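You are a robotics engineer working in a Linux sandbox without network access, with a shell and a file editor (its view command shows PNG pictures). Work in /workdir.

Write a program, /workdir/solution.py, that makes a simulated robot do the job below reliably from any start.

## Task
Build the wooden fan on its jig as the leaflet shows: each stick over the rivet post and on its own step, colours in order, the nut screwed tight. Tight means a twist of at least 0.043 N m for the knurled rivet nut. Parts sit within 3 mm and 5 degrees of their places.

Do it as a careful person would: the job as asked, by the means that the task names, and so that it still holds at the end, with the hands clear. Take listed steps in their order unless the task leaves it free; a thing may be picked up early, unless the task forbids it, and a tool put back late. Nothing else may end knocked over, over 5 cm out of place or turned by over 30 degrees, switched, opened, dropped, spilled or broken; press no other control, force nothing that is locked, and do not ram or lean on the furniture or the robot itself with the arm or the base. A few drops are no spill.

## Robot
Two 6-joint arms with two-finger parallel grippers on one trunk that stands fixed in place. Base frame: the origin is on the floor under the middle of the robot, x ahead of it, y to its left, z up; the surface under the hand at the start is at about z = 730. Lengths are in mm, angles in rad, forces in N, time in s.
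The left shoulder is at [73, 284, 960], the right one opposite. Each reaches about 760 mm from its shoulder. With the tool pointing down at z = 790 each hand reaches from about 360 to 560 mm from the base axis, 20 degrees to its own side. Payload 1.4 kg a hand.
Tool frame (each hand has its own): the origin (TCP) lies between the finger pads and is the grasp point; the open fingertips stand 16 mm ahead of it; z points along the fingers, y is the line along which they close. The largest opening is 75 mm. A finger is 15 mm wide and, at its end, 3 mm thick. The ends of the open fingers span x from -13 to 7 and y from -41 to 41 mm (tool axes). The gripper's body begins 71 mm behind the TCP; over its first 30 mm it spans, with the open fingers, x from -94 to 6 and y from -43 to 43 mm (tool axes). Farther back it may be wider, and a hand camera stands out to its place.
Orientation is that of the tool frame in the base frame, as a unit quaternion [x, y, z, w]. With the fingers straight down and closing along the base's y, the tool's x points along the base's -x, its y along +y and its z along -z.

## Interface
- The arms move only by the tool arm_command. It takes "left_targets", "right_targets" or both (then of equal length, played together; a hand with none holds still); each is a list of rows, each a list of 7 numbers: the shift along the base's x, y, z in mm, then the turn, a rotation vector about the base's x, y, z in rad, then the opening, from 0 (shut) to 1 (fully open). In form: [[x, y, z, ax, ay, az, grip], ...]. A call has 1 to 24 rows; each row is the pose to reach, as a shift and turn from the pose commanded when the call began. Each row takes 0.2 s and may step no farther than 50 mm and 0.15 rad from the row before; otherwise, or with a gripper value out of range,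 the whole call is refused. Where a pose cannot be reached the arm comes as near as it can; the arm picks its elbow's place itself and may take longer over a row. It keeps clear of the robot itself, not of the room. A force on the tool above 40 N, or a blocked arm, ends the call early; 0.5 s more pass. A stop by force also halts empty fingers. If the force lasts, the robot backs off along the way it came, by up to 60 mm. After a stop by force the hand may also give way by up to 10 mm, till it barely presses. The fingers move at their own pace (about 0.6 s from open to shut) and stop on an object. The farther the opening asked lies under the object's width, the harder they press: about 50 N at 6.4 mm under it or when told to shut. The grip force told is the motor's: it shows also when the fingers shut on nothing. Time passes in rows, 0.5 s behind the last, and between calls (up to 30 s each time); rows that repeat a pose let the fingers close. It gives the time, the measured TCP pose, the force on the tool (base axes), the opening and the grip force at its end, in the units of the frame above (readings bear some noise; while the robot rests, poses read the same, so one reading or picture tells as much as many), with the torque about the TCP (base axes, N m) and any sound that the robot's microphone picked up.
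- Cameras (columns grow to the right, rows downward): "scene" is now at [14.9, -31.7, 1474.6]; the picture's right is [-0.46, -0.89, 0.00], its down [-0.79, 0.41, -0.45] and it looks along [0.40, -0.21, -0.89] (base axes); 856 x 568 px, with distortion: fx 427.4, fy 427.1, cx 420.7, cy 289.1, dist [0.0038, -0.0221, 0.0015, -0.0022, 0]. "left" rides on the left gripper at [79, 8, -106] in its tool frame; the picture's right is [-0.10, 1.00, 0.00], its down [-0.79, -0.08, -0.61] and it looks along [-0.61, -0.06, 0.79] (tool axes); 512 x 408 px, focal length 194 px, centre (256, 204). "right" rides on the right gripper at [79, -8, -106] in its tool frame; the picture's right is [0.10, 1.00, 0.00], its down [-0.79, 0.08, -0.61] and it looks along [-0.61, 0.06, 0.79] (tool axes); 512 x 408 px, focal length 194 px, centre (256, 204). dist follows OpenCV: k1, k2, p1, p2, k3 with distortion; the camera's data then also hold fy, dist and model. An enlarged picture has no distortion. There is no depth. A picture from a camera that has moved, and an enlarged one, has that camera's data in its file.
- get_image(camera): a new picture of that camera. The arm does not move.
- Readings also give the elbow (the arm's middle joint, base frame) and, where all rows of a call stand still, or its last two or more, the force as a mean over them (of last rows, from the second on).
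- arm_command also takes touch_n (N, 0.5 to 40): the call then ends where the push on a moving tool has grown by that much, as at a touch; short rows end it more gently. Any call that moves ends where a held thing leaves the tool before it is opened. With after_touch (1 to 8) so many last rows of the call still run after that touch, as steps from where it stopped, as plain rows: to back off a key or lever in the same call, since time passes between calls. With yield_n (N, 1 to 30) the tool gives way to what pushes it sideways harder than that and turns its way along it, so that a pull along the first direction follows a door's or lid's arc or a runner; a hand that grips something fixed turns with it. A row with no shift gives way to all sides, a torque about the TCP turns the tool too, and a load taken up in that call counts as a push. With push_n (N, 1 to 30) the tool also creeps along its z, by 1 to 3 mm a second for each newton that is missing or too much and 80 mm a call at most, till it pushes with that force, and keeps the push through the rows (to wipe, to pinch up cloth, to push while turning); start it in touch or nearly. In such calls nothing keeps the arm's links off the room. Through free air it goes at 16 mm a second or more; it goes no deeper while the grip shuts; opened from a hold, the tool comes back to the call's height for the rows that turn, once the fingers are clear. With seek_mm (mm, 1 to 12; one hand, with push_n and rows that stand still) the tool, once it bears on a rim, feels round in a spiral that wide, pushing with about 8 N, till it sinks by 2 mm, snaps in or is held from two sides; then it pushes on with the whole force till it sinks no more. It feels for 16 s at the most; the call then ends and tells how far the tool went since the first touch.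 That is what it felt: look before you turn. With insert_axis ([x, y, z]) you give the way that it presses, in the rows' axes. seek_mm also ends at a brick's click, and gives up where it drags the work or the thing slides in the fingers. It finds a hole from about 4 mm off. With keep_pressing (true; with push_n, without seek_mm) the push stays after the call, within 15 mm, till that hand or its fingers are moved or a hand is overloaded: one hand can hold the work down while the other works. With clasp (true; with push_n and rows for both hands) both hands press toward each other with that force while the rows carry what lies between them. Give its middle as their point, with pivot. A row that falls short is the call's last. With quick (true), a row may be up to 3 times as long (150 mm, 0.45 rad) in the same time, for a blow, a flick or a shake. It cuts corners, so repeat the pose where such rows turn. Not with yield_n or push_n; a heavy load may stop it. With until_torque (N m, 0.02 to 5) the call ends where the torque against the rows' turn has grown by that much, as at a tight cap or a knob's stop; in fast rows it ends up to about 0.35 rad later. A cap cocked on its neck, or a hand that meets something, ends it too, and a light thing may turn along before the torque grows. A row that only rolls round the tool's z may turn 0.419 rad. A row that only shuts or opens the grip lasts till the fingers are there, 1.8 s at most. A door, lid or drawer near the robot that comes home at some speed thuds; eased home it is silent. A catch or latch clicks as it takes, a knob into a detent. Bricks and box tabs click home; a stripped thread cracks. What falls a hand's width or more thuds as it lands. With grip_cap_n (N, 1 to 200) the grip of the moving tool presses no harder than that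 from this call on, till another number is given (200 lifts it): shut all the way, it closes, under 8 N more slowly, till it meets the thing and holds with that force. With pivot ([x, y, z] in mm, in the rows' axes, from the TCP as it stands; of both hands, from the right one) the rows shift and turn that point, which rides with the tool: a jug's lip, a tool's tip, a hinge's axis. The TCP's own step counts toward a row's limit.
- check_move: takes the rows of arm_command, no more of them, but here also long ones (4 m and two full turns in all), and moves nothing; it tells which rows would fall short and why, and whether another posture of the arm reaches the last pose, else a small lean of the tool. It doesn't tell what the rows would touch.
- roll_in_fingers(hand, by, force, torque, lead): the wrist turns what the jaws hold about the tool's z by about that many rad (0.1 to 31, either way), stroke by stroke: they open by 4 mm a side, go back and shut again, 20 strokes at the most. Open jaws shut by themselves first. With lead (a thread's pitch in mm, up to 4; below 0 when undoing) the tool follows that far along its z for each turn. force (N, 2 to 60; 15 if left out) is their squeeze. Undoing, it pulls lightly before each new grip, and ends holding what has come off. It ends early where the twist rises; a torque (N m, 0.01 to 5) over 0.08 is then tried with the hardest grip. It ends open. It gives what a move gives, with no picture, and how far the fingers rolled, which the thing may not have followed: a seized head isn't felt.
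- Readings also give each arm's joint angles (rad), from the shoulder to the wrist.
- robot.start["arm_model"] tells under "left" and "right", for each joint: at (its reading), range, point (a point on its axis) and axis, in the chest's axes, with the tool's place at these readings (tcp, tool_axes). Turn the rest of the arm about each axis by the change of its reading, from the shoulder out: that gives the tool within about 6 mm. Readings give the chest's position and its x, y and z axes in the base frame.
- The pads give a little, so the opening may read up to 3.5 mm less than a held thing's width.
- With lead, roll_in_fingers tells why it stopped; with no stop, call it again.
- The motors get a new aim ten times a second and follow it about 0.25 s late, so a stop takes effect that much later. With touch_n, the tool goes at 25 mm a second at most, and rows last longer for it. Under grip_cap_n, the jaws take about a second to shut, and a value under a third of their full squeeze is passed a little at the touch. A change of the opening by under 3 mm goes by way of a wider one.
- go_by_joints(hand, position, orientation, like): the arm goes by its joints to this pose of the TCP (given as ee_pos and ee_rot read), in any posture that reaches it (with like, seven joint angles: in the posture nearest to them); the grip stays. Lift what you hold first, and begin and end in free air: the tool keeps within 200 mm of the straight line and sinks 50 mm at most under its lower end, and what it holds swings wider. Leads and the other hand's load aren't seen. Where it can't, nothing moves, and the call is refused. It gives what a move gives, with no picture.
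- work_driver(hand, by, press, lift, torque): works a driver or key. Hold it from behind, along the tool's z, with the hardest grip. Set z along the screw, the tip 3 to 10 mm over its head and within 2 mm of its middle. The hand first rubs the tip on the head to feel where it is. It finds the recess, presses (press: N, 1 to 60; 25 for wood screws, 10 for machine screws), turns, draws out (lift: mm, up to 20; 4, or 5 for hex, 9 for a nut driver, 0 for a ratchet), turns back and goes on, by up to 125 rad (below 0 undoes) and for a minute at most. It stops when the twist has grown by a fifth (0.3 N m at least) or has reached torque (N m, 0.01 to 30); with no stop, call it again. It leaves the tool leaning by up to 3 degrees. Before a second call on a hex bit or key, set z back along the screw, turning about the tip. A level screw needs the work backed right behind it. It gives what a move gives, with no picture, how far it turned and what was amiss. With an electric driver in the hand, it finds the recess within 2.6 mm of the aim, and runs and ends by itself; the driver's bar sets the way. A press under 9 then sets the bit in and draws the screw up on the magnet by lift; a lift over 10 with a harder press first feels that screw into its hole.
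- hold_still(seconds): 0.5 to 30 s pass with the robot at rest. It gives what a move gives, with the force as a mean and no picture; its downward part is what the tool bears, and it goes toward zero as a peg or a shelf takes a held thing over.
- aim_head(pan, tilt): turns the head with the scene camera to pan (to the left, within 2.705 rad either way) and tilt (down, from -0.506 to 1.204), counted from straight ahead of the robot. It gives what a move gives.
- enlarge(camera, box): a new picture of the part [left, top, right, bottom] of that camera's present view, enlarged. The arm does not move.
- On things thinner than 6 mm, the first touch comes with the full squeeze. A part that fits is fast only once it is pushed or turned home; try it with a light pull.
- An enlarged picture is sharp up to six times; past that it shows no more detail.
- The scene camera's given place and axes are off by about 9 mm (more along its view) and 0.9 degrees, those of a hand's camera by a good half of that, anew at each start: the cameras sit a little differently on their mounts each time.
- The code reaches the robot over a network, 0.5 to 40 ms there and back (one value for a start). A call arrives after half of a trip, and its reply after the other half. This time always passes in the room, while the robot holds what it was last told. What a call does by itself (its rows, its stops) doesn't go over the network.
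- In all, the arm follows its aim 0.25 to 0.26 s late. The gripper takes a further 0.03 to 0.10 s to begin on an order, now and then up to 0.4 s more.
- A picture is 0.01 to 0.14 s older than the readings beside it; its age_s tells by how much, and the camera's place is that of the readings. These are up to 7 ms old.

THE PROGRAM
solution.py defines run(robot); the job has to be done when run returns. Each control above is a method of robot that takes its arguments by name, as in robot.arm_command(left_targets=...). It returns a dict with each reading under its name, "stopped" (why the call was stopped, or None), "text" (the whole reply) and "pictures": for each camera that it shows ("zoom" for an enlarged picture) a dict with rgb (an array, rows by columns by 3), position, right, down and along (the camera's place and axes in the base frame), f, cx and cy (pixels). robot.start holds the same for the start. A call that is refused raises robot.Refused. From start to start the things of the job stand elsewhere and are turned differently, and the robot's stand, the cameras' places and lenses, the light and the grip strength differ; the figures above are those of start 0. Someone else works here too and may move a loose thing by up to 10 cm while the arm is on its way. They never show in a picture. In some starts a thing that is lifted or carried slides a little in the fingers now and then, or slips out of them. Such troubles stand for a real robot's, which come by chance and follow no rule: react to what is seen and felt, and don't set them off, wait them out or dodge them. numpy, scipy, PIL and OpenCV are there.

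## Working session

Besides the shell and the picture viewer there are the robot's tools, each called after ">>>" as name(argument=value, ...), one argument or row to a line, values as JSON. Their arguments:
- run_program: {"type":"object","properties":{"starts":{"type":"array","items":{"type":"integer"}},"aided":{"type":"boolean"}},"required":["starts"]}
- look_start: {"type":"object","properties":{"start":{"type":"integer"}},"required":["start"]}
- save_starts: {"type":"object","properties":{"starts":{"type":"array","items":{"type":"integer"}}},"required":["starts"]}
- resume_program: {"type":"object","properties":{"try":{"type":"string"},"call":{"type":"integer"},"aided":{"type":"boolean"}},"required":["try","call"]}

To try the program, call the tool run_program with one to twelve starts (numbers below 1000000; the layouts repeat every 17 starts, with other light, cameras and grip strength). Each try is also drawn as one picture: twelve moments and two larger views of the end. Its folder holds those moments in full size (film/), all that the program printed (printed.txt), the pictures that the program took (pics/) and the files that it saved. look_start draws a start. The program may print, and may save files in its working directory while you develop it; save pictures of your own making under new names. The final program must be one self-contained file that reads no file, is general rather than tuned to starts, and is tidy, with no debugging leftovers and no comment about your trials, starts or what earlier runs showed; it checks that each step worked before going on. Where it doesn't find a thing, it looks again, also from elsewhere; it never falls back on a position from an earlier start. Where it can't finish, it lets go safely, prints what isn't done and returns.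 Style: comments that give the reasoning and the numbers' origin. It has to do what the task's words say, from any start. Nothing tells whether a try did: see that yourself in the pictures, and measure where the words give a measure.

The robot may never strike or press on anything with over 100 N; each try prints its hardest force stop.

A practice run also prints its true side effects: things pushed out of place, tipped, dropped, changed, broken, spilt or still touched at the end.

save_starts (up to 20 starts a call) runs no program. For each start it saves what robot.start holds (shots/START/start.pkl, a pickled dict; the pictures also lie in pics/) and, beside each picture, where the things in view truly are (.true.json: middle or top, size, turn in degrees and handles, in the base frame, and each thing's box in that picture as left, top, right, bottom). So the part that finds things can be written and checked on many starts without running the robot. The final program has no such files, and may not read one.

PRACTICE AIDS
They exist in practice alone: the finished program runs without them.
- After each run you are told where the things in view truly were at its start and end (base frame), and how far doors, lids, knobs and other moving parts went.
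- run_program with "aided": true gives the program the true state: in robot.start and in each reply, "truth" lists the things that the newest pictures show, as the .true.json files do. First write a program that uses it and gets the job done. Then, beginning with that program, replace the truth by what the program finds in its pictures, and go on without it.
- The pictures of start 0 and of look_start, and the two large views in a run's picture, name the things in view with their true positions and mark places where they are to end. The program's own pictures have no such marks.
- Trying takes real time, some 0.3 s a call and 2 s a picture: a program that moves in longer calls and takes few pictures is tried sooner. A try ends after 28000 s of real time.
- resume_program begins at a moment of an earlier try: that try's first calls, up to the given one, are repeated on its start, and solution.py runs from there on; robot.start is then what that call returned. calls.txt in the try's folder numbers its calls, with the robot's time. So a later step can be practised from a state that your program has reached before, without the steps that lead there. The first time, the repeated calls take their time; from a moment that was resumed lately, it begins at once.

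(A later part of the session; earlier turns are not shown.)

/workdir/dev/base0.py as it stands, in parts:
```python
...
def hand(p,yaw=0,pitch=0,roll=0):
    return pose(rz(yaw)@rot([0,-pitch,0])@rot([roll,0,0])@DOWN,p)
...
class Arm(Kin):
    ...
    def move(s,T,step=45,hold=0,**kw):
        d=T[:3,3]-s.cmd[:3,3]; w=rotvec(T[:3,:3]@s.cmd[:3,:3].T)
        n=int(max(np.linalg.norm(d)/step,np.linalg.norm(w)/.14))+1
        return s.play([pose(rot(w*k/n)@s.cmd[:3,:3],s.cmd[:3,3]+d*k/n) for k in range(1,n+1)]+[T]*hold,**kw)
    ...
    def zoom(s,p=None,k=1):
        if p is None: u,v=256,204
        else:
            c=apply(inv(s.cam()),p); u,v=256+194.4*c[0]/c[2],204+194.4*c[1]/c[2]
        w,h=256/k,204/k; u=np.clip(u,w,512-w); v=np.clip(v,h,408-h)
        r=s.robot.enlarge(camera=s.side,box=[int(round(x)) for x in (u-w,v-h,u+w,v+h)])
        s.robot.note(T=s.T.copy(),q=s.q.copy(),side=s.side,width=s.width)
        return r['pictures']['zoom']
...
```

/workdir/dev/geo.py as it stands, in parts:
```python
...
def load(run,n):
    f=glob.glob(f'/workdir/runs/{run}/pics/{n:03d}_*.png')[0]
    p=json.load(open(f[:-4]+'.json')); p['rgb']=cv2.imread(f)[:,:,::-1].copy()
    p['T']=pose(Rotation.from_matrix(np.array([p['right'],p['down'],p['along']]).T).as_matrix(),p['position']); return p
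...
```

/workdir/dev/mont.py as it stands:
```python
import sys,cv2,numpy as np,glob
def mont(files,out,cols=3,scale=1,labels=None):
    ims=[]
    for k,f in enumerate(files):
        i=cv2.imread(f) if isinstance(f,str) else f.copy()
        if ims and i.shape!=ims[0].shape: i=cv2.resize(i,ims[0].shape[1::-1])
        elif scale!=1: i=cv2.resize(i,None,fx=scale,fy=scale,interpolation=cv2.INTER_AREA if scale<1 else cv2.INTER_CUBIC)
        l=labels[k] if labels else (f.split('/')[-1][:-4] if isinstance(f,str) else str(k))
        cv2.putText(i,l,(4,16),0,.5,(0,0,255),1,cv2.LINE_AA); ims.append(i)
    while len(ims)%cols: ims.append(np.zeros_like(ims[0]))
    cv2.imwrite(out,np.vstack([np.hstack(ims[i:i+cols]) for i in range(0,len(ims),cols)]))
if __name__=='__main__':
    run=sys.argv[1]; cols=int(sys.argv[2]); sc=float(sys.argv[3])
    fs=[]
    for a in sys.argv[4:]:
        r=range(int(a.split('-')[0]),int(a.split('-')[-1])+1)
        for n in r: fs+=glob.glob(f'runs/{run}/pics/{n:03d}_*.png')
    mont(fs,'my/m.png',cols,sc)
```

```bash
cd /workdir; ls; ls dev runs my | head -100
```

```text
dev
my
pics
runs
shots
solution.py
src
start0
dev:
base0.py
e1.py
e2.py
e3.py
f1.py
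f2.py
g1.py
g2.py
g3.py
g4.py
g5.py
g6.py
g7.py
geo.py
mont.py
plot.py
reach.py

my:
Tp.pkl
Tr.pkl
Ts.pkl
Ts2.pkl
a.png
b.png
m.png
m0.png
m1.png
m2.png
m3.png

runs:
002_start0
003_start0
004_start0
004_start17
005_start0
005_start17
005_start34
005_start51
006_start0
006_start17
007_start0
007_start17
```

```bash
cd /workdir; cat dev/base0.py; cat dev/geo.py
```

```text
import numpy as np, time, pickle, cv2
from scipy.spatial.transform import Rotation
def rot(v): return cv2.Rodrigues(np.asarray(v,float))[0]
def rotvec(m): return Rotation.from_matrix(m).as_rotvec()
def rz(a): return rot([0,0,a])
def pose(r,p):
    t=np.eye(4); t[:3,:3]=r; t[:3,3]=p; return t
def inv(t): return pose(t[:3,:3].T,-t[:3,:3].T@t[:3,3])
def apply(t,p): return np.asarray(p,float)@t[:3,:3].T+t[:3,3]
DOWN=np.diag([-1.,1,-1])
def hand(p,yaw=0,pitch=0,roll=0):
    return pose(rz(yaw)@rot([0,-pitch,0])@rot([roll,0,0])@DOWN,p)
J=[0,1,3,4,5,6]
class Kin:
    def __init__(s,start,side):
        m=start['arm_model'][side]; c=np.array([0,0,960.])
        s.at=np.array(m['at'])[J]; s.lim=np.array(m['range'])[J]
        s.point=np.array(m['point'])[J]+c; s.axis=np.array(m['axis'])[J]
        s.axis/=np.linalg.norm(s.axis,axis=1)[:,None]
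        s.t0=pose(Rotation.from_matrix(np.array(m['tool_axes']).T).as_matrix(),m['tcp']+c)
    def fk(s,q,jac=False):
        t=np.eye(4); ax=[];pt=[]
        for a,p,d in zip(s.axis,s.point,q-s.at):
            ax.append(t[:3,:3]@a); pt.append(apply(t,p))
            r=rot(a*d); t=t@pose(r,p-r@p)
        t=t@s.t0
        if not jac: return t
        ax=np.array(ax)
        return t,np.vstack([np.cross(ax,t[:3,3]-np.array(pt)).T,ax.T])
    def ik(s,T,q):
        q=np.array(q,float)
        for _ in range(60):
            t,j=s.fk(q,True)
            e=np.r_[T[:3,3]-t[:3,3],200*rotvec(T[:3,:3]@t[:3,:3].T)]
            if np.abs(e).max()<1e-3: return q
            j[3:]*=200
            d=np.linalg.solve(j.T@j+4*np.eye(6),j.T@e)
            q=np.clip(q+d*min(1,.4/np.abs(d).max()),s.lim[:,0],s.lim[:,1])
        return None
class Log:
    def __init__(s,robot):
        s.r=robot; s.start=robot.start; s.Refused=robot.Refused; s.log=[('start',{},{k:v for k,v in robot.start.items() if k!='pictures'})]
    def __getattr__(s,n):
        def f(**kw):
            r=getattr(s.r,n)(**kw)
            s.log.append((n,kw,{k:v for k,v in r.items() if k!='pictures'})); return r
        return f
    def note(s,**kw): s.log[-1][2].update(kw)
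    def save(s): pickle.dump(s.log,open('log.pkl','wb'))
class Arm(Kin):
    def __init__(s,robot,side):
        super().__init__(robot.start,side); s.robot=robot; s.side=side; s.grip=1.
        s.read(robot.start); s.cmd=s.T.copy()
    def read(s,r):
        s.r=r; s.T=pose(Rotation.from_quat(r[s.side+'_ee_rot']).as_matrix(),r[s.side+'_ee_pos']); s.q=np.array(r[s.side+'_joint angles'])[J]
        s.width=r[s.side+'_grip_width']; s.force=np.array(r[s.side+'_wrist_force'])
    def play(s,Ts,grip=None,**kw):
        if grip is not None: s.grip=grip
        for i in range(0,len(Ts),24):
            rows=[[*map(float,t[:3,3]-s.cmd[:3,3]),*map(float,rotvec(t[:3,:3]@s.cmd[:3,:3].T)),float(s.grip)] for t in Ts[i:i+24]]
            R_=np.array([[0]*7]+rows); dR=np.diff(R_,axis=0)
            if np.linalg.norm(dR[:,:3],axis=1).max()>49.5 or np.linalg.norm(dR[:,3:6],axis=1).max()>.148: kw=dict(kw,quick=True)
            r=s.robot.arm_command(**{s.side+'_targets':rows},**kw); s.cmd=Ts[i:i+24][-1].copy(); s.read(r)
            s.robot.note(cmd=s.cmd.copy(),side=s.side)
            if r['stopped']: print('stopped',r['stopped']); s.cmd=s.T.copy(); break
        return r
    def move(s,T,step=45,hold=0,**kw):
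        d=T[:3,3]-s.cmd[:3,3]; w=rotvec(T[:3,:3]@s.cmd[:3,:3].T)
        n=int(max(np.linalg.norm(d)/step,np.linalg.norm(w)/.14))+1
        return s.play([pose(rot(w*k/n)@s.cmd[:3,:3],s.cmd[:3,3]+d*k/n) for k in range(1,n+1)]+[T]*hold,**kw)
    def cam(s):
        sg=1 if s.side=='left' else -1
        r=np.array([[-.097*sg,.995,0],[-.787,-.077*sg,-.612],[-.609,-.06*sg,.791]]).T
        return s.T@pose(Rotation.from_matrix(r).as_matrix(),[79.5,7.8*sg,-106.3])
    def zoom(s,p=None,k=1):
        if p is None: u,v=256,204
        else:
            c=apply(inv(s.cam()),p); u,v=256+194.4*c[0]/c[2],204+194.4*c[1]/c[2]
        w,h=256/k,204/k; u=np.clip(u,w,512-w); v=np.clip(v,h,408-h)
        r=s.robot.enlarge(camera=s.side,box=[int(round(x)) for x in (u-w,v-h,u+w,v+h)])
        s.robot.note(T=s.T.copy(),q=s.q.copy(),side=s.side,width=s.width)
        return r['pictures']['zoom']
def run(robot):
    robot=Log(robot)
    try: main(robot)
    finally: robot.save()
import sys,json,glob,pickle,numpy as np,cv2
sys.path.insert(0,'/workdir/dev')
from base0 import *
from mont import mont
from scipy.optimize import least_squares
np.set_printoptions(precision=2,suppress=True,linewidth=160)
def load(run,n):
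    f=glob.glob(f'/workdir/runs/{run}/pics/{n:03d}_*.png')[0]
    p=json.load(open(f[:-4]+'.json')); p['rgb']=cv2.imread(f)[:,:,::-1].copy()
    p['T']=pose(Rotation.from_matrix(np.array([p['right'],p['down'],p['along']]).T).as_matrix(),p['position']); return p
def proj(p,T,X):
    c=apply(inv(T),X); return c[...,:2]/c[...,2:]*p['f']+[p['cx'],p['cy']]
def back(p,T,uv,z):
    d=np.c_[(np.atleast_2d(uv)-[p['cx'],p['cy']])/p['f'],np.ones(len(np.atleast_2d(uv)))]@T[:3,:3].T
    return T[:3,3]+d*((z-T[2,3])/d[:,2])[:,None]
def search(p,uv,n,reach,off=0.):
    img=p.setdefault('s',cv2.GaussianBlur(np.sqrt(p['rgb'].astype(np.float32)),(0,0),.7))
    s=np.arange(-reach-1,reach+1.01,.5); t=n[:,::-1]*[1,-1]
    pr=0
    for k in (-1,0,1):
        xy=(uv[:,None]+k*t[:,None]+s[None,:,None]*n[:,None]+off).astype(np.float32)
        pr=pr+cv2.remap(img,xy[...,0],xy[...,1],cv2.INTER_LINEAR,borderMode=cv2.BORDER_REPLICATE)/3
    g=np.linalg.norm(pr[:,2:]-pr[:,:-2],axis=2); s=s[1:-1]
    i=np.argmax(g[:,1:-1]*np.exp(-(s[1:-1]/reach)**2/2),1)+1; r=np.arange(len(i))
    a,b,c=g[r,i-1],g[r,i],g[r,i+1]
    d=s[i]+.5*np.clip(.5*(a-c)/np.minimum(a-2*b+c,-1e-6),-1,1)
    h,w=img.shape[:2]
    ok=(uv[:,0]>3)&(uv[:,0]<w-4)&(uv[:,1]>3)&(uv[:,1]<h-4)&(b>.15)
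    return d,ok
def seg(a,b,n=None,m=.06):
    a,b=np.array(a,float),np.array(b,float); n=n or max(3,int(np.linalg.norm(b-a)/2))
    return np.c_[a+np.linspace(m,1-m,n)[:,None]*(b-a),np.tile((b-a)/np.linalg.norm(b-a),(n,1))]
def poly(P,n=None,close=True):
    P=np.array(P,float); return np.vstack([seg(P[i],P[(i+1)%len(P)],n) for i in range(len(P)-(not close))])
def circ(c,r,n=24):
    a=np.arange(n)*2*np.pi/n; return np.c_[c[0]+r*np.cos(a),c[1]+r*np.sin(a),np.full(n,c[2]),-np.sin(a),np.cos(a),np.zeros(n)]
def fitx(model,x,prior,reaches=(12,8,5,3,2,2),mask=None):
    """model(x)-> list of (pic,Tcam,edges)"""
    x=np.array(x,float); x0=x.copy()
    for reach in reaches:
        obs=[]
        for p,T,E in model(x):
            uv=proj(p,T,E[:,:3]); t=proj(p,T,E[:,:3]+.1*E[:,3:])-uv; t/=np.linalg.norm(t,axis=1)[:,None]; n=t[:,::-1]*[1,-1]
            d,ok=search(p,uv,n,reach,OFF); ok&=apply(inv(T),E[:,:3])[:,2]>20
            if 'mask' in p:
                i=np.clip(uv.astype(int),0,np.array(p['mask'].shape[::-1])-1); ok&=~p['mask'][i[:,1],i[:,0]]
            obs.append((uv+d[:,None]*n,n,ok))
        def res(x):
            return np.concatenate([(((proj(p,T,E[ok,:3])-o[ok])*n[ok]).sum(1)) for (p,T,E),(o,n,ok) in zip(model(x),obs)])
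        sc=max(.3,reach/5)
        for it in range(4):
            r=res(x); Jm=np.array([(res(x+1e-4*e)-r)/1e-4 for e in np.eye(len(x))]).T
            w=1/(1+(r/sc)**2); H=Jm.T@(w[:,None]*Jm)+np.diag(1/np.array(prior)**2)
            x=x-np.linalg.solve(H,Jm.T@(w*r)+(x-x0)/np.array(prior)**2)
    r=res(x)
    return x,np.median(abs(r)),np.sqrt(np.diag(np.linalg.inv(H)))*.3
OFF=-0.5
def delta(T,x): return pose(rot(x[3:6])@T[:3,:3],T[:3,3]+x[:3])
def draw(p,T,E,k=1,col=(0,0,255),gain=1.4):
    im=cv2.resize(np.clip(p['rgb'][:,:,::-1]*gain,0,255).astype(np.uint8),None,fx=k,fy=k,interpolation=cv2.INTER_CUBIC)
    for u in (proj(p,T,E[:,:3])+OFF+.5)*k-.5:
        if np.abs(u).max()<5000: cv2.circle(im,(int(round(u[0])),int(round(u[1]))),0,col,-1)
    return im
def rect(p,T,z,x0,x1,y0,y1,k):
    X,Y=np.meshgrid(np.arange(x0,x1,1/k),np.arange(y1,y0,-1/k))
    uv=(proj(p,T,np.dstack([X,Y,np.full_like(X,z)]))+OFF).astype(np.float32)
    return cv2.remap(p['rgb'],uv[...,0],uv[...,1],cv2.INTER_CUBIC)[:,:,::-1].copy()
```

```bash
cd /workdir; cat dev/f1.py; cat dev/reach.py; cat dev/mont.py; cat dev/e3.py
```

```text
import sys; sys.path.insert(0,'dev')
from geo import *; from plot import *
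def qest(K,r,side='right'):
    q=np.array(r[side+'_joint angles'])[J]; q0=q.copy(); T=pose(Rotation.from_quat(r[side+'_ee_rot']).as_matrix(),r[side+'_ee_pos'])
    t,j=K.fk(q,True); W=np.r_[[1/.1]*3,[1/.0007]*3]
    e=np.r_[T[:3,3]-t[:3,3],rotvec(T[:3,:3]@t[:3,:3].T)]
    return q+np.linalg.lstsq(np.vstack([j*W[:,None],np.eye(6)/.0006]),np.r_[e*W,np.zeros(6)],rcond=None)[0]
def tf(T,E): return np.c_[apply(T,E[:,:3]),E[:,3:]@T[:3,:3].T]
def jig():
    h=np.r_[4.3,7.9+2.2*np.arange(11)]; sock=poly([[-8.3,-8.3,0],[8.3,-8.3,0],[8.3,8.3,0],[-8.3,8.3,0]],8)
    return np.vstack([poly([[-27,-165,0],[183,-165,0],[183,165,0],[-27,165,0]],80),sock,sock]+[tf(pose(rz(np.radians((5.5-k)*12.5)),[0,0,0]),poly([[127.5,-9.5,h[k]],[146.5,-9.5,h[k]],[146.5,9.5,h[k]],[127.5,9.5,h[k]]],4)) for k in range(12)])
def pnp(p,corr,wide):
    Jg=pose(np.eye(3),[317,-225,742]); E=jig(); T0=inv(Jg)@p['T']
    p['mask']=cv2.dilate(cv2.morphologyEx((p['rgb'].max(2)<62).astype(np.uint8),cv2.MORPH_OPEN,np.ones((7,7))),np.ones((7,7)))>0
    best=None
    for c in ([corr] if not wide else [[0,0,0,0,b,a] for a in (-.06,0,.06) for b in (-.05,0,.05)]):
        T1=delta(T0,np.array(c,float)); x,e,sd=fitx(lambda x:[(p,delta(T1,x),E)],np.zeros(6),[10]*3+[.05]*3,(20,14,10,6,4,3,2) if wide else (4,2,2))
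        if best is None or e<best[0]: best=(e,delta(T1,x))
    T=best[1]; return np.r_[T[:3,3]-T0[:3,3],rotvec(T[:3,:3]@T0[:3,:3].T)],best[0]
if __name__=='__main__':
  S=[[] for _ in range(6)]; V=[[] for _ in range(6)]
  for st in (0,17,34,51):
    run=f'005_start{st}'; l=pickle.load(open(f'runs/{run}/log.pkl','rb')); K=Kin(l[0][2],'right')
    D=[(r['qc'],qest(K,r)) for n,a,r in l if 'qc' in r]; qc=np.array([d[0] for d in D]); q=np.array([d[1] for d in D]); q0=qc[31]
    for j in range(6): S[j].append(((qc[:,j]-q0[j])*1e3,(q[:,j]-q0[j])*1e3))
    fs=sorted(glob.glob(f'runs/{run}/pics/*zoom.png')); c=None; C=[]
    for f in fs:
        c,e=pnp(load(run,int(f.split('/')[-1][:3])),c,c is None); C.append(c)
    C=np.array(C); print(st,C.mean(0)*np.r_[1,1,1,[57.3]*3],e); C=(C-C.mean(0))*np.r_[1,1,1,[1e3]*3]
    for j in range(6): V[j].append((np.arange(len(C)),C[:,j]))
  grid([plot(S[j],f'J{j+1} read vs cmd mrad',500,300) for j in range(6)]+[plot(V[j],f'true-read cam {j}',500,300) for j in range(6)],3)
import sys; sys.path.insert(0,'/workdir/dev')
from geo import *
st=pickle.load(open('/workdir/shots/0/start.pkl','rb'))
def aik(T,side):
    # closed form: returns (azimuth, stretch, rel yaw J6, J5, J4)
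    b=np.array([60,300. if side=='left' else -300.]); Wc=apply(T,[-44,0,-166.5]); az=np.arctan2(Wc[1]-b[1],Wc[0]-b[0])
    Rm=rz(-az)@T[:3,:3]; z=Rm[:,2]; tilt=np.arctan2(z[0],-z[2]); j5=np.arcsin(z[1])
    R0=rot([0,-tilt,0])@rot([j5,0,0])@DOWN; M=R0.T@Rm; j6=-np.arctan2(M[1,0],M[0,0])
    r=np.hypot(*(Wc[:2]-b))-20-74*np.sin(tilt); h=Wc[2]+74*np.cos(tilt)-960
    return np.hypot(r,h),j6
def ok(T,side,smax=503):
    s,j=aik(T,side); return 130<s<smax and abs(j)<1.93
def layout(s):
    th={}
    for c in ('scene','left','right'):
        for t in json.load(open(f'/workdir/shots/{s}/pics/000_{c}.true.json'))['things']: th[(t['name'],tuple(t['centre']))]=t
    th=list(th.values()); jig=[t for t in th if t['name']=='fan jig'][0]; a=np.radians(jig['yaw']+90)
    Jg=pose(rz(a),np.r_[jig['centre'][:2],742]-rz(a)@[78,0,0])
    S=[]
    gs=sorted([t for t in th if 'guard' in t['name']],key=lambda t:-t['centre'][1])
    for g,cols in zip(gs,('orbGyg','obrGyg')):
        a=np.radians(g['yaw'])
        for k,c in enumerate(cols): S.append((c,pose(rz(a),np.r_[g['centre'][:2],750]+rz(a)@[-80.5,42*(k-3),0])))
    return Jg,S,th
def grip(S,p,r,rev=False,at=35):
    T=S@pose(np.eye(3),[at,0,0])@hand([0,0,0],np.pi*rev,p,r); return T@pose(np.eye(3),[0,0,-12])
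def best(S,side,lift=(0,40),rev=False,ps=range(-10,41,5)):
    c=[(abs(r)*3+abs(p),p,r) for p in ps for r in range(-30,31,2) if all(ok(grip(pose(np.eye(3),[0,0,l])@S,np.radians(p),np.radians(r),rev),side) for l in lift)]
    return '%d/%d'%min(c)[1:] if c else '-'
if __name__=='__main__':
  for s in range(17):
    Jg,S,_=layout(s); print('==',s,Jg[:2,3],round(np.degrees(np.arctan2(Jg[1,0],Jg[0,0]))))
    P=[Jg@pose(rz(np.radians((5.5-k)*12.5)),[0,0,6+2.2*k]) for k in range(12)]
    print('  place L:',' '.join(best(p,'left',(0,60)) for p in P),'| R:',' '.join(best(p,'right',(0,60)) for p in P))
    print('  pick  L:',' '.join(best(p,'left') for c,p in S[:6]),'| R:',' '.join(best(p,'right') for c,p in S[6:]),'| R from left rack rev:',' '.join(best(p,'right',rev=True) for c,p in S[:6]))
import sys,cv2,numpy as np,glob
def mont(files,out,cols=3,scale=1,labels=None):
    ims=[]
    for k,f in enumerate(files):
        i=cv2.imread(f) if isinstance(f,str) else f.copy()
        if ims and i.shape!=ims[0].shape: i=cv2.resize(i,ims[0].shape[1::-1])
        elif scale!=1: i=cv2.resize(i,None,fx=scale,fy=scale,interpolation=cv2.INTER_AREA if scale<1 else cv2.INTER_CUBIC)
        l=labels[k] if labels else (f.split('/')[-1][:-4] if isinstance(f,str) else str(k))
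        cv2.putText(i,l,(4,16),0,.5,(0,0,255),1,cv2.LINE_AA); ims.append(i)
    while len(ims)%cols: ims.append(np.zeros_like(ims[0]))
    cv2.imwrite(out,np.vstack([np.hstack(ims[i:i+cols]) for i in range(0,len(ims),cols)]))
if __name__=='__main__':
    run=sys.argv[1]; cols=int(sys.argv[2]); sc=float(sys.argv[3])
    fs=[]
    for a in sys.argv[4:]:
        r=range(int(a.split('-')[0]),int(a.split('-')[-1])+1)
        for n in r: fs+=glob.glob(f'runs/{run}/pics/{n:03d}_*.png')
    mont(fs,'my/m.png',cols,sc)
def main(robot):
    L=Arm(robot,'left'); A=Arm(robot,'right'); d=np.radians
    L.move(hand([270,330,960]))
    T0=hand([350,-225,835],.3)
    A.move(T0,hold=3); q0=A.ik(T0,A.q)
    rng=np.random.default_rng(0)
    dd=np.array([.0065,.019,.012,.008,.011,.010])
    def target():
        T=T0.copy(); T[:3,3]+=rng.uniform(-2,2,3); return T,A.ik(T,q0)
    def done(name,T,q):
        robot.note(mark=name,qc=q,Tc=T); A.zoom([400,-225,742],1.3)
    for name,amp,lo,n,hold in (('a',3,0,22,1),("b",3.2,1,12,1),('c',2.2,.6,11,2),('d',2.2,.6,6,2)):
        for rep in range(8):
            T,q=target()
            A.move(A.fk(q+rng.choice([-1,1],6)*dd*1.5)); A.move(T)
            seq=[A.fk(q+(-1)**j*dd*(amp+(lo-amp)*j/n)*np.array([1,1,-1,-1,1,1])) for j in range(n) for _ in range(hold)]+[A.fk(q)]*2
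            A.play(seq); done(name,T,q)
    for name,up,n in (('e',25,3),('f',25,10)):
        for rep in range(8):
            T,q=target()
            Tu=T.copy(); Tu[2,3]+=up; qu=A.ik(Tu,q); s=np.sign(q-qu); s[[0,4,5]]=1
            A.move(A.fk(qu-s*dd*2.5))
            A.play([A.fk(qu+(q-qu)*k/n+s*dd) for k in range(n+1)]+[A.fk(q+s*dd)]); done(name,T,q)
```

View /workdir/start0/pics/000_scene.png

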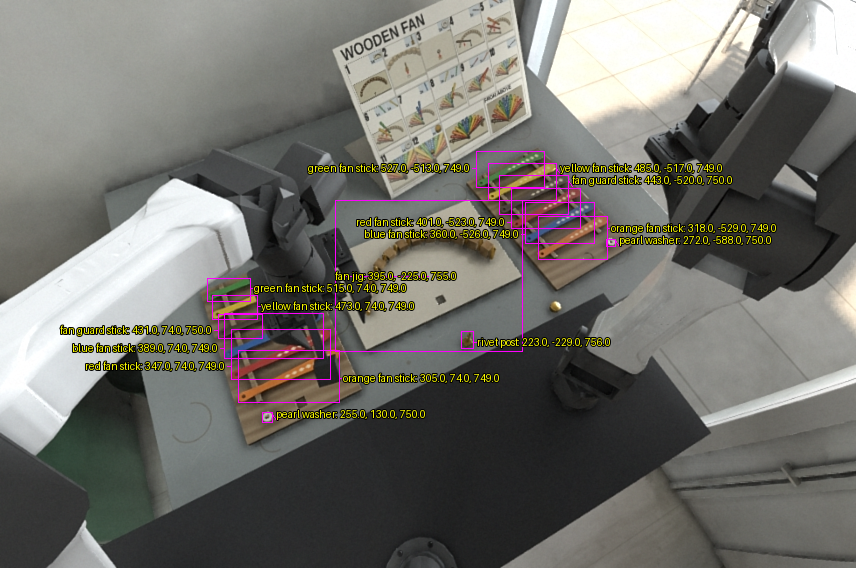

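```bash
cd /workdir; python3 dev/mont.py 004_start0 4 0.8 10 20 52 55 62 64 68 71 75 80 94 98 102 106 107 109; ls runs/004_start0 runs/004_start0/pics | head -30; cat shots/0/pics/000_scene.true.json | head -50
```

```text
runs/004_start0:
calls.txt
film
film.png
log.pkl
pics
printed.txt
solution.py

runs/004_start0/pics:
000_left.json
000_left.png
000_right.json
000_right.png
000_scene.json
000_scene.png
004_zoom.json
004_zoom.png
005_zoom.json
005_zoom.png
006_zoom.json
006_zoom.png
007_zoom.json
007_zoom.png
008_zoom.json
008_zoom.png
010_zoom.json
010_zoom.png
011_zoom.json
011_zoom.png
{"time_s": 0.0, "things": [{"name": "fan jig", "centre": [395.0, -225.0, 755.0], "size": [330.0, 210.0, 51.0], "yaw": -90.0, "tilt": 0, "foot_top_z": [730.0, 781.0], "box": [335, 200, 522, 351]}, {"name": "rivet post", "centre": [223.0, -229.0, 756.0], "size": [16.0, 16.0, 52.0], "yaw": 2.0, "tilt": 0, "foot_top_z": [730.0, 782.0], "box": [461, 331, 473, 348]}, {"name": "pearl washer", "centre": [255.0, 130.0, 750.0], "size": [16.0, 14.0, 4.0], "yaw": -90.0, "tilt": 0, "foot_top_z": [748.0, 752.0], "box": [262, 412, 272, 422]}, {"name": "pearl washer", "centre": [272.0, -588.0, 750.0], "size": [16.0, 14.0, 4.0], "yaw": -86.0, "tilt": 0, "foot_top_z": [748.0, 752.0], "box": [606, 239, 615, 246]}, {"name": "fan guard stick", "centre": [443.0, -520.0, 750.0], "size": [179.0, 22.0, 4.0], "yaw": -86.0, "tilt": 0, "foot_top_z": [748.0, 751.0], "box": [499, 175, 568, 214]}, {"name": "red fan stick", "centre": [347.0, 74.0, 749.0], "size": [179.0, 22.0, 2.0], "yaw": -90.0, "tilt": 0, "foot_top_z": [748.0, 750.0], "box": [231, 329, 330, 379]}, {"name": "orange fan stick", "centre": [318.0, -529.0, 749.0], "size": [179.0, 22.0, 2.0], "yaw": -86.0, "tilt": 0, "foot_top_z": [748.0, 750.0], "box":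 [538, 216, 607, 259]}, {"name": "yellow fan stick", "centre": [473.0, 74.0, 749.0], "size": [179.0, 22.0, 2.0], "yaw": -90.0, "tilt": 0, "foot_top_z": [748.0, 750.0], "box": [212, 295, 257, 319]}, {"name": "green fan stick", "centre": [527.0, -513.0, 749.0], "size": [179.0, 22.0, 2.0], "yaw": -86.0, "tilt": 0, "foot_top_z": [748.0, 750.0], "box": [476, 151, 544, 187]}, {"name": "blue fan stick", "centre": [389.0, 74.0, 749.0], "size": [179.0, 22.0, 2.0], "yaw": -90.0, "tilt": 0, "foot_top_z": [748.0, 750.0], "box": [224, 313, 323, 358]}, {"name": "blue fan stick", "centre": [360.0, -526.0, 749.0], "size": [179.0, 22.0, 2.0], "yaw": -86.0, "tilt": 0, "foot_top_z": [748.0, 750.0], "box": [525, 202, 594, 243]}, {"name": "green fan stick", "centre": [515.0, 74.0, 749.0], "size": [179.0, 22.0, 2.0], "yaw": -90.0, "tilt": 0, "foot_top_z": [748.0, 750.0], "box": [207, 278, 250, 301]}, {"name": "yellow fan stick", "centre": [485.0, -517.0, 749.0], "size": [179.0, 22.0, 2.0], "yaw": -86.0, "tilt": 0, "foot_top_z": [748.0, 750.0], "box": [488, 163, 556, 200]}, {"name": "orange fan stick", "centre": [305.0, 74.0, 749.0], "size": [179.0, 22.0, 2.0], "yaw": -90.0, "tilt": 0, "foot_top_z": [748.0, 750.0], "box": [238, 350, 339, 402]}, {"name": "red fan stick", "centre": [401.0, -523.0, 749.0], "size": [179.0, 22.0, 2.0], "yaw": -86.0, "tilt": 0, "foot_top_z": [748.0, 750.0], "box": [511, 188, 580, 228]}, {"name": "fan guard stick", "centre": [431.0, 74.0, 750.0], "size": [179.0, 22.0, 4.0], "yaw": -90.0, "tilt": 0, "foot_top_z": [748.0, 751.0], "box": [218, 314, 262, 338]}]}
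```

View /workdir/my/m.png

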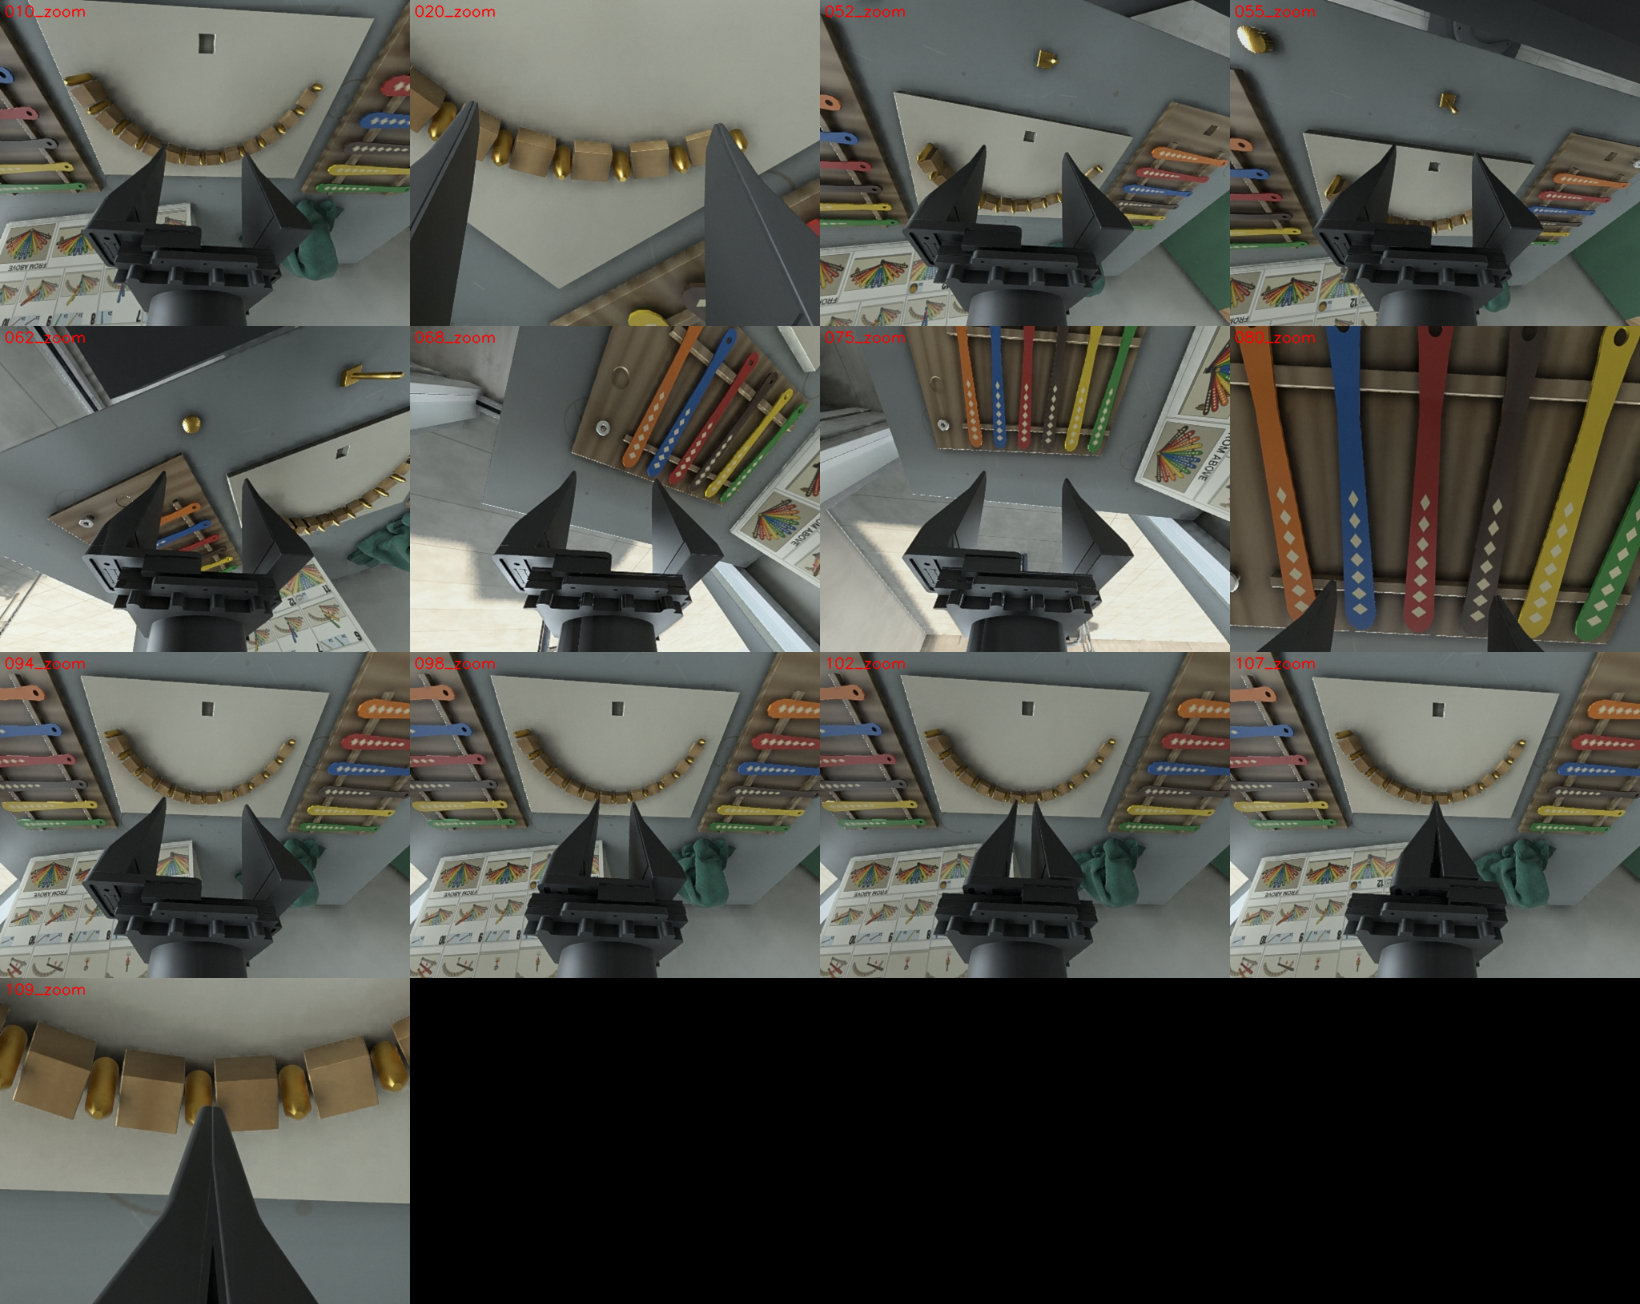

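```bash
cd /workdir; python3 - <<'E'
import sys; sys.path.insert(0,'dev')
from geo import *
for n in range(94,110):
    try:
        p=load('004_start0',n); print(n,p['f'],p['cx'],p['cy'])
    except Exception as e: pass
ims=[]
for n in (96,97,100,101,104,105):
    try: p=load('004_start0',n)
    except: continue
    ims.append((np.clip((p['rgb'][:,:,::-1]/255.)**.5*1.2,0,1)*255).astype(np.uint8))
mont(ims,'my/m.png',3,1.2)
E
```

```text
94 194.4 256.0 204.0
95 486.7 256.0 210.3
96 1157.6 256.0 269.5
98 194.4 256.0 204.0
99 486.7 256.0 210.3
100 1157.6 256.0 269.5
102 194.4 256.0 204.0
103 486.7 256.0 210.3
104 1157.6 256.0 269.5
107 194.4 256.0 204.0
108 486.7 256.0 210.3
109 1157.6 256.0 269.5
```

View /workdir/my/m.png

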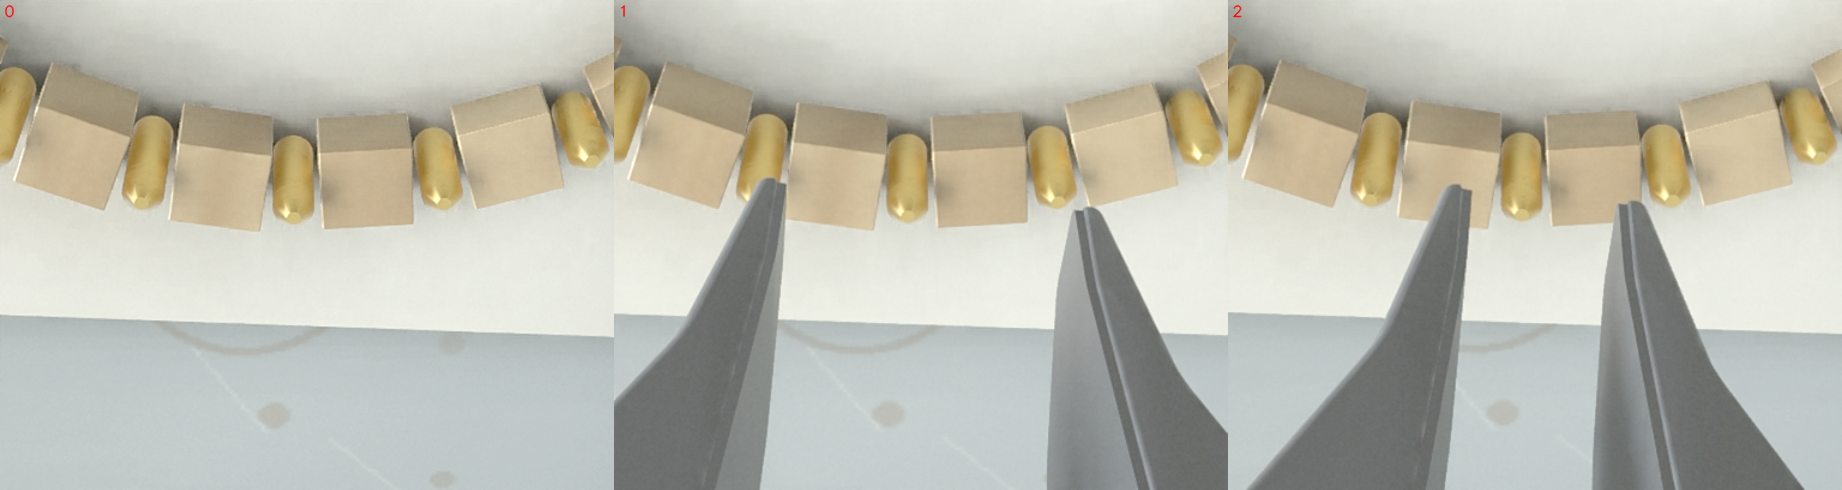

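```bash
cd /workdir; cat > dev/e4.py <<'E'
def main(robot):
    L=Arm(robot,'left'); A=Arm(robot,'right'); d=np.radians
    L.move(hand([270,330,1000]))
    az=np.arctan2(-400,320)
    A.grip=0.2
    A.move(hand([380,-100,1000],az+np.pi/2),hold=3)
    L.move(hand([60+400*np.cos(az),300+400*np.sin(az),1080],az,d(88)),hold=3)
    for g in (0.2,0.0):
        A.move(A.cmd,grip=g,hold=5)
        L.zoom(None,1); L.zoom([380,-100,1030],2.5); L.zoom([380,-100,1000],6)
    A.move(hand([380,-100,1000],az),hold=3,grip=.2)
    L.zoom([380,-100,1030],2.5); L.zoom([380,-100,1000],6)
E
cat dev/base0.py dev/e4.py > solution.py
```

```text
(no output)
```

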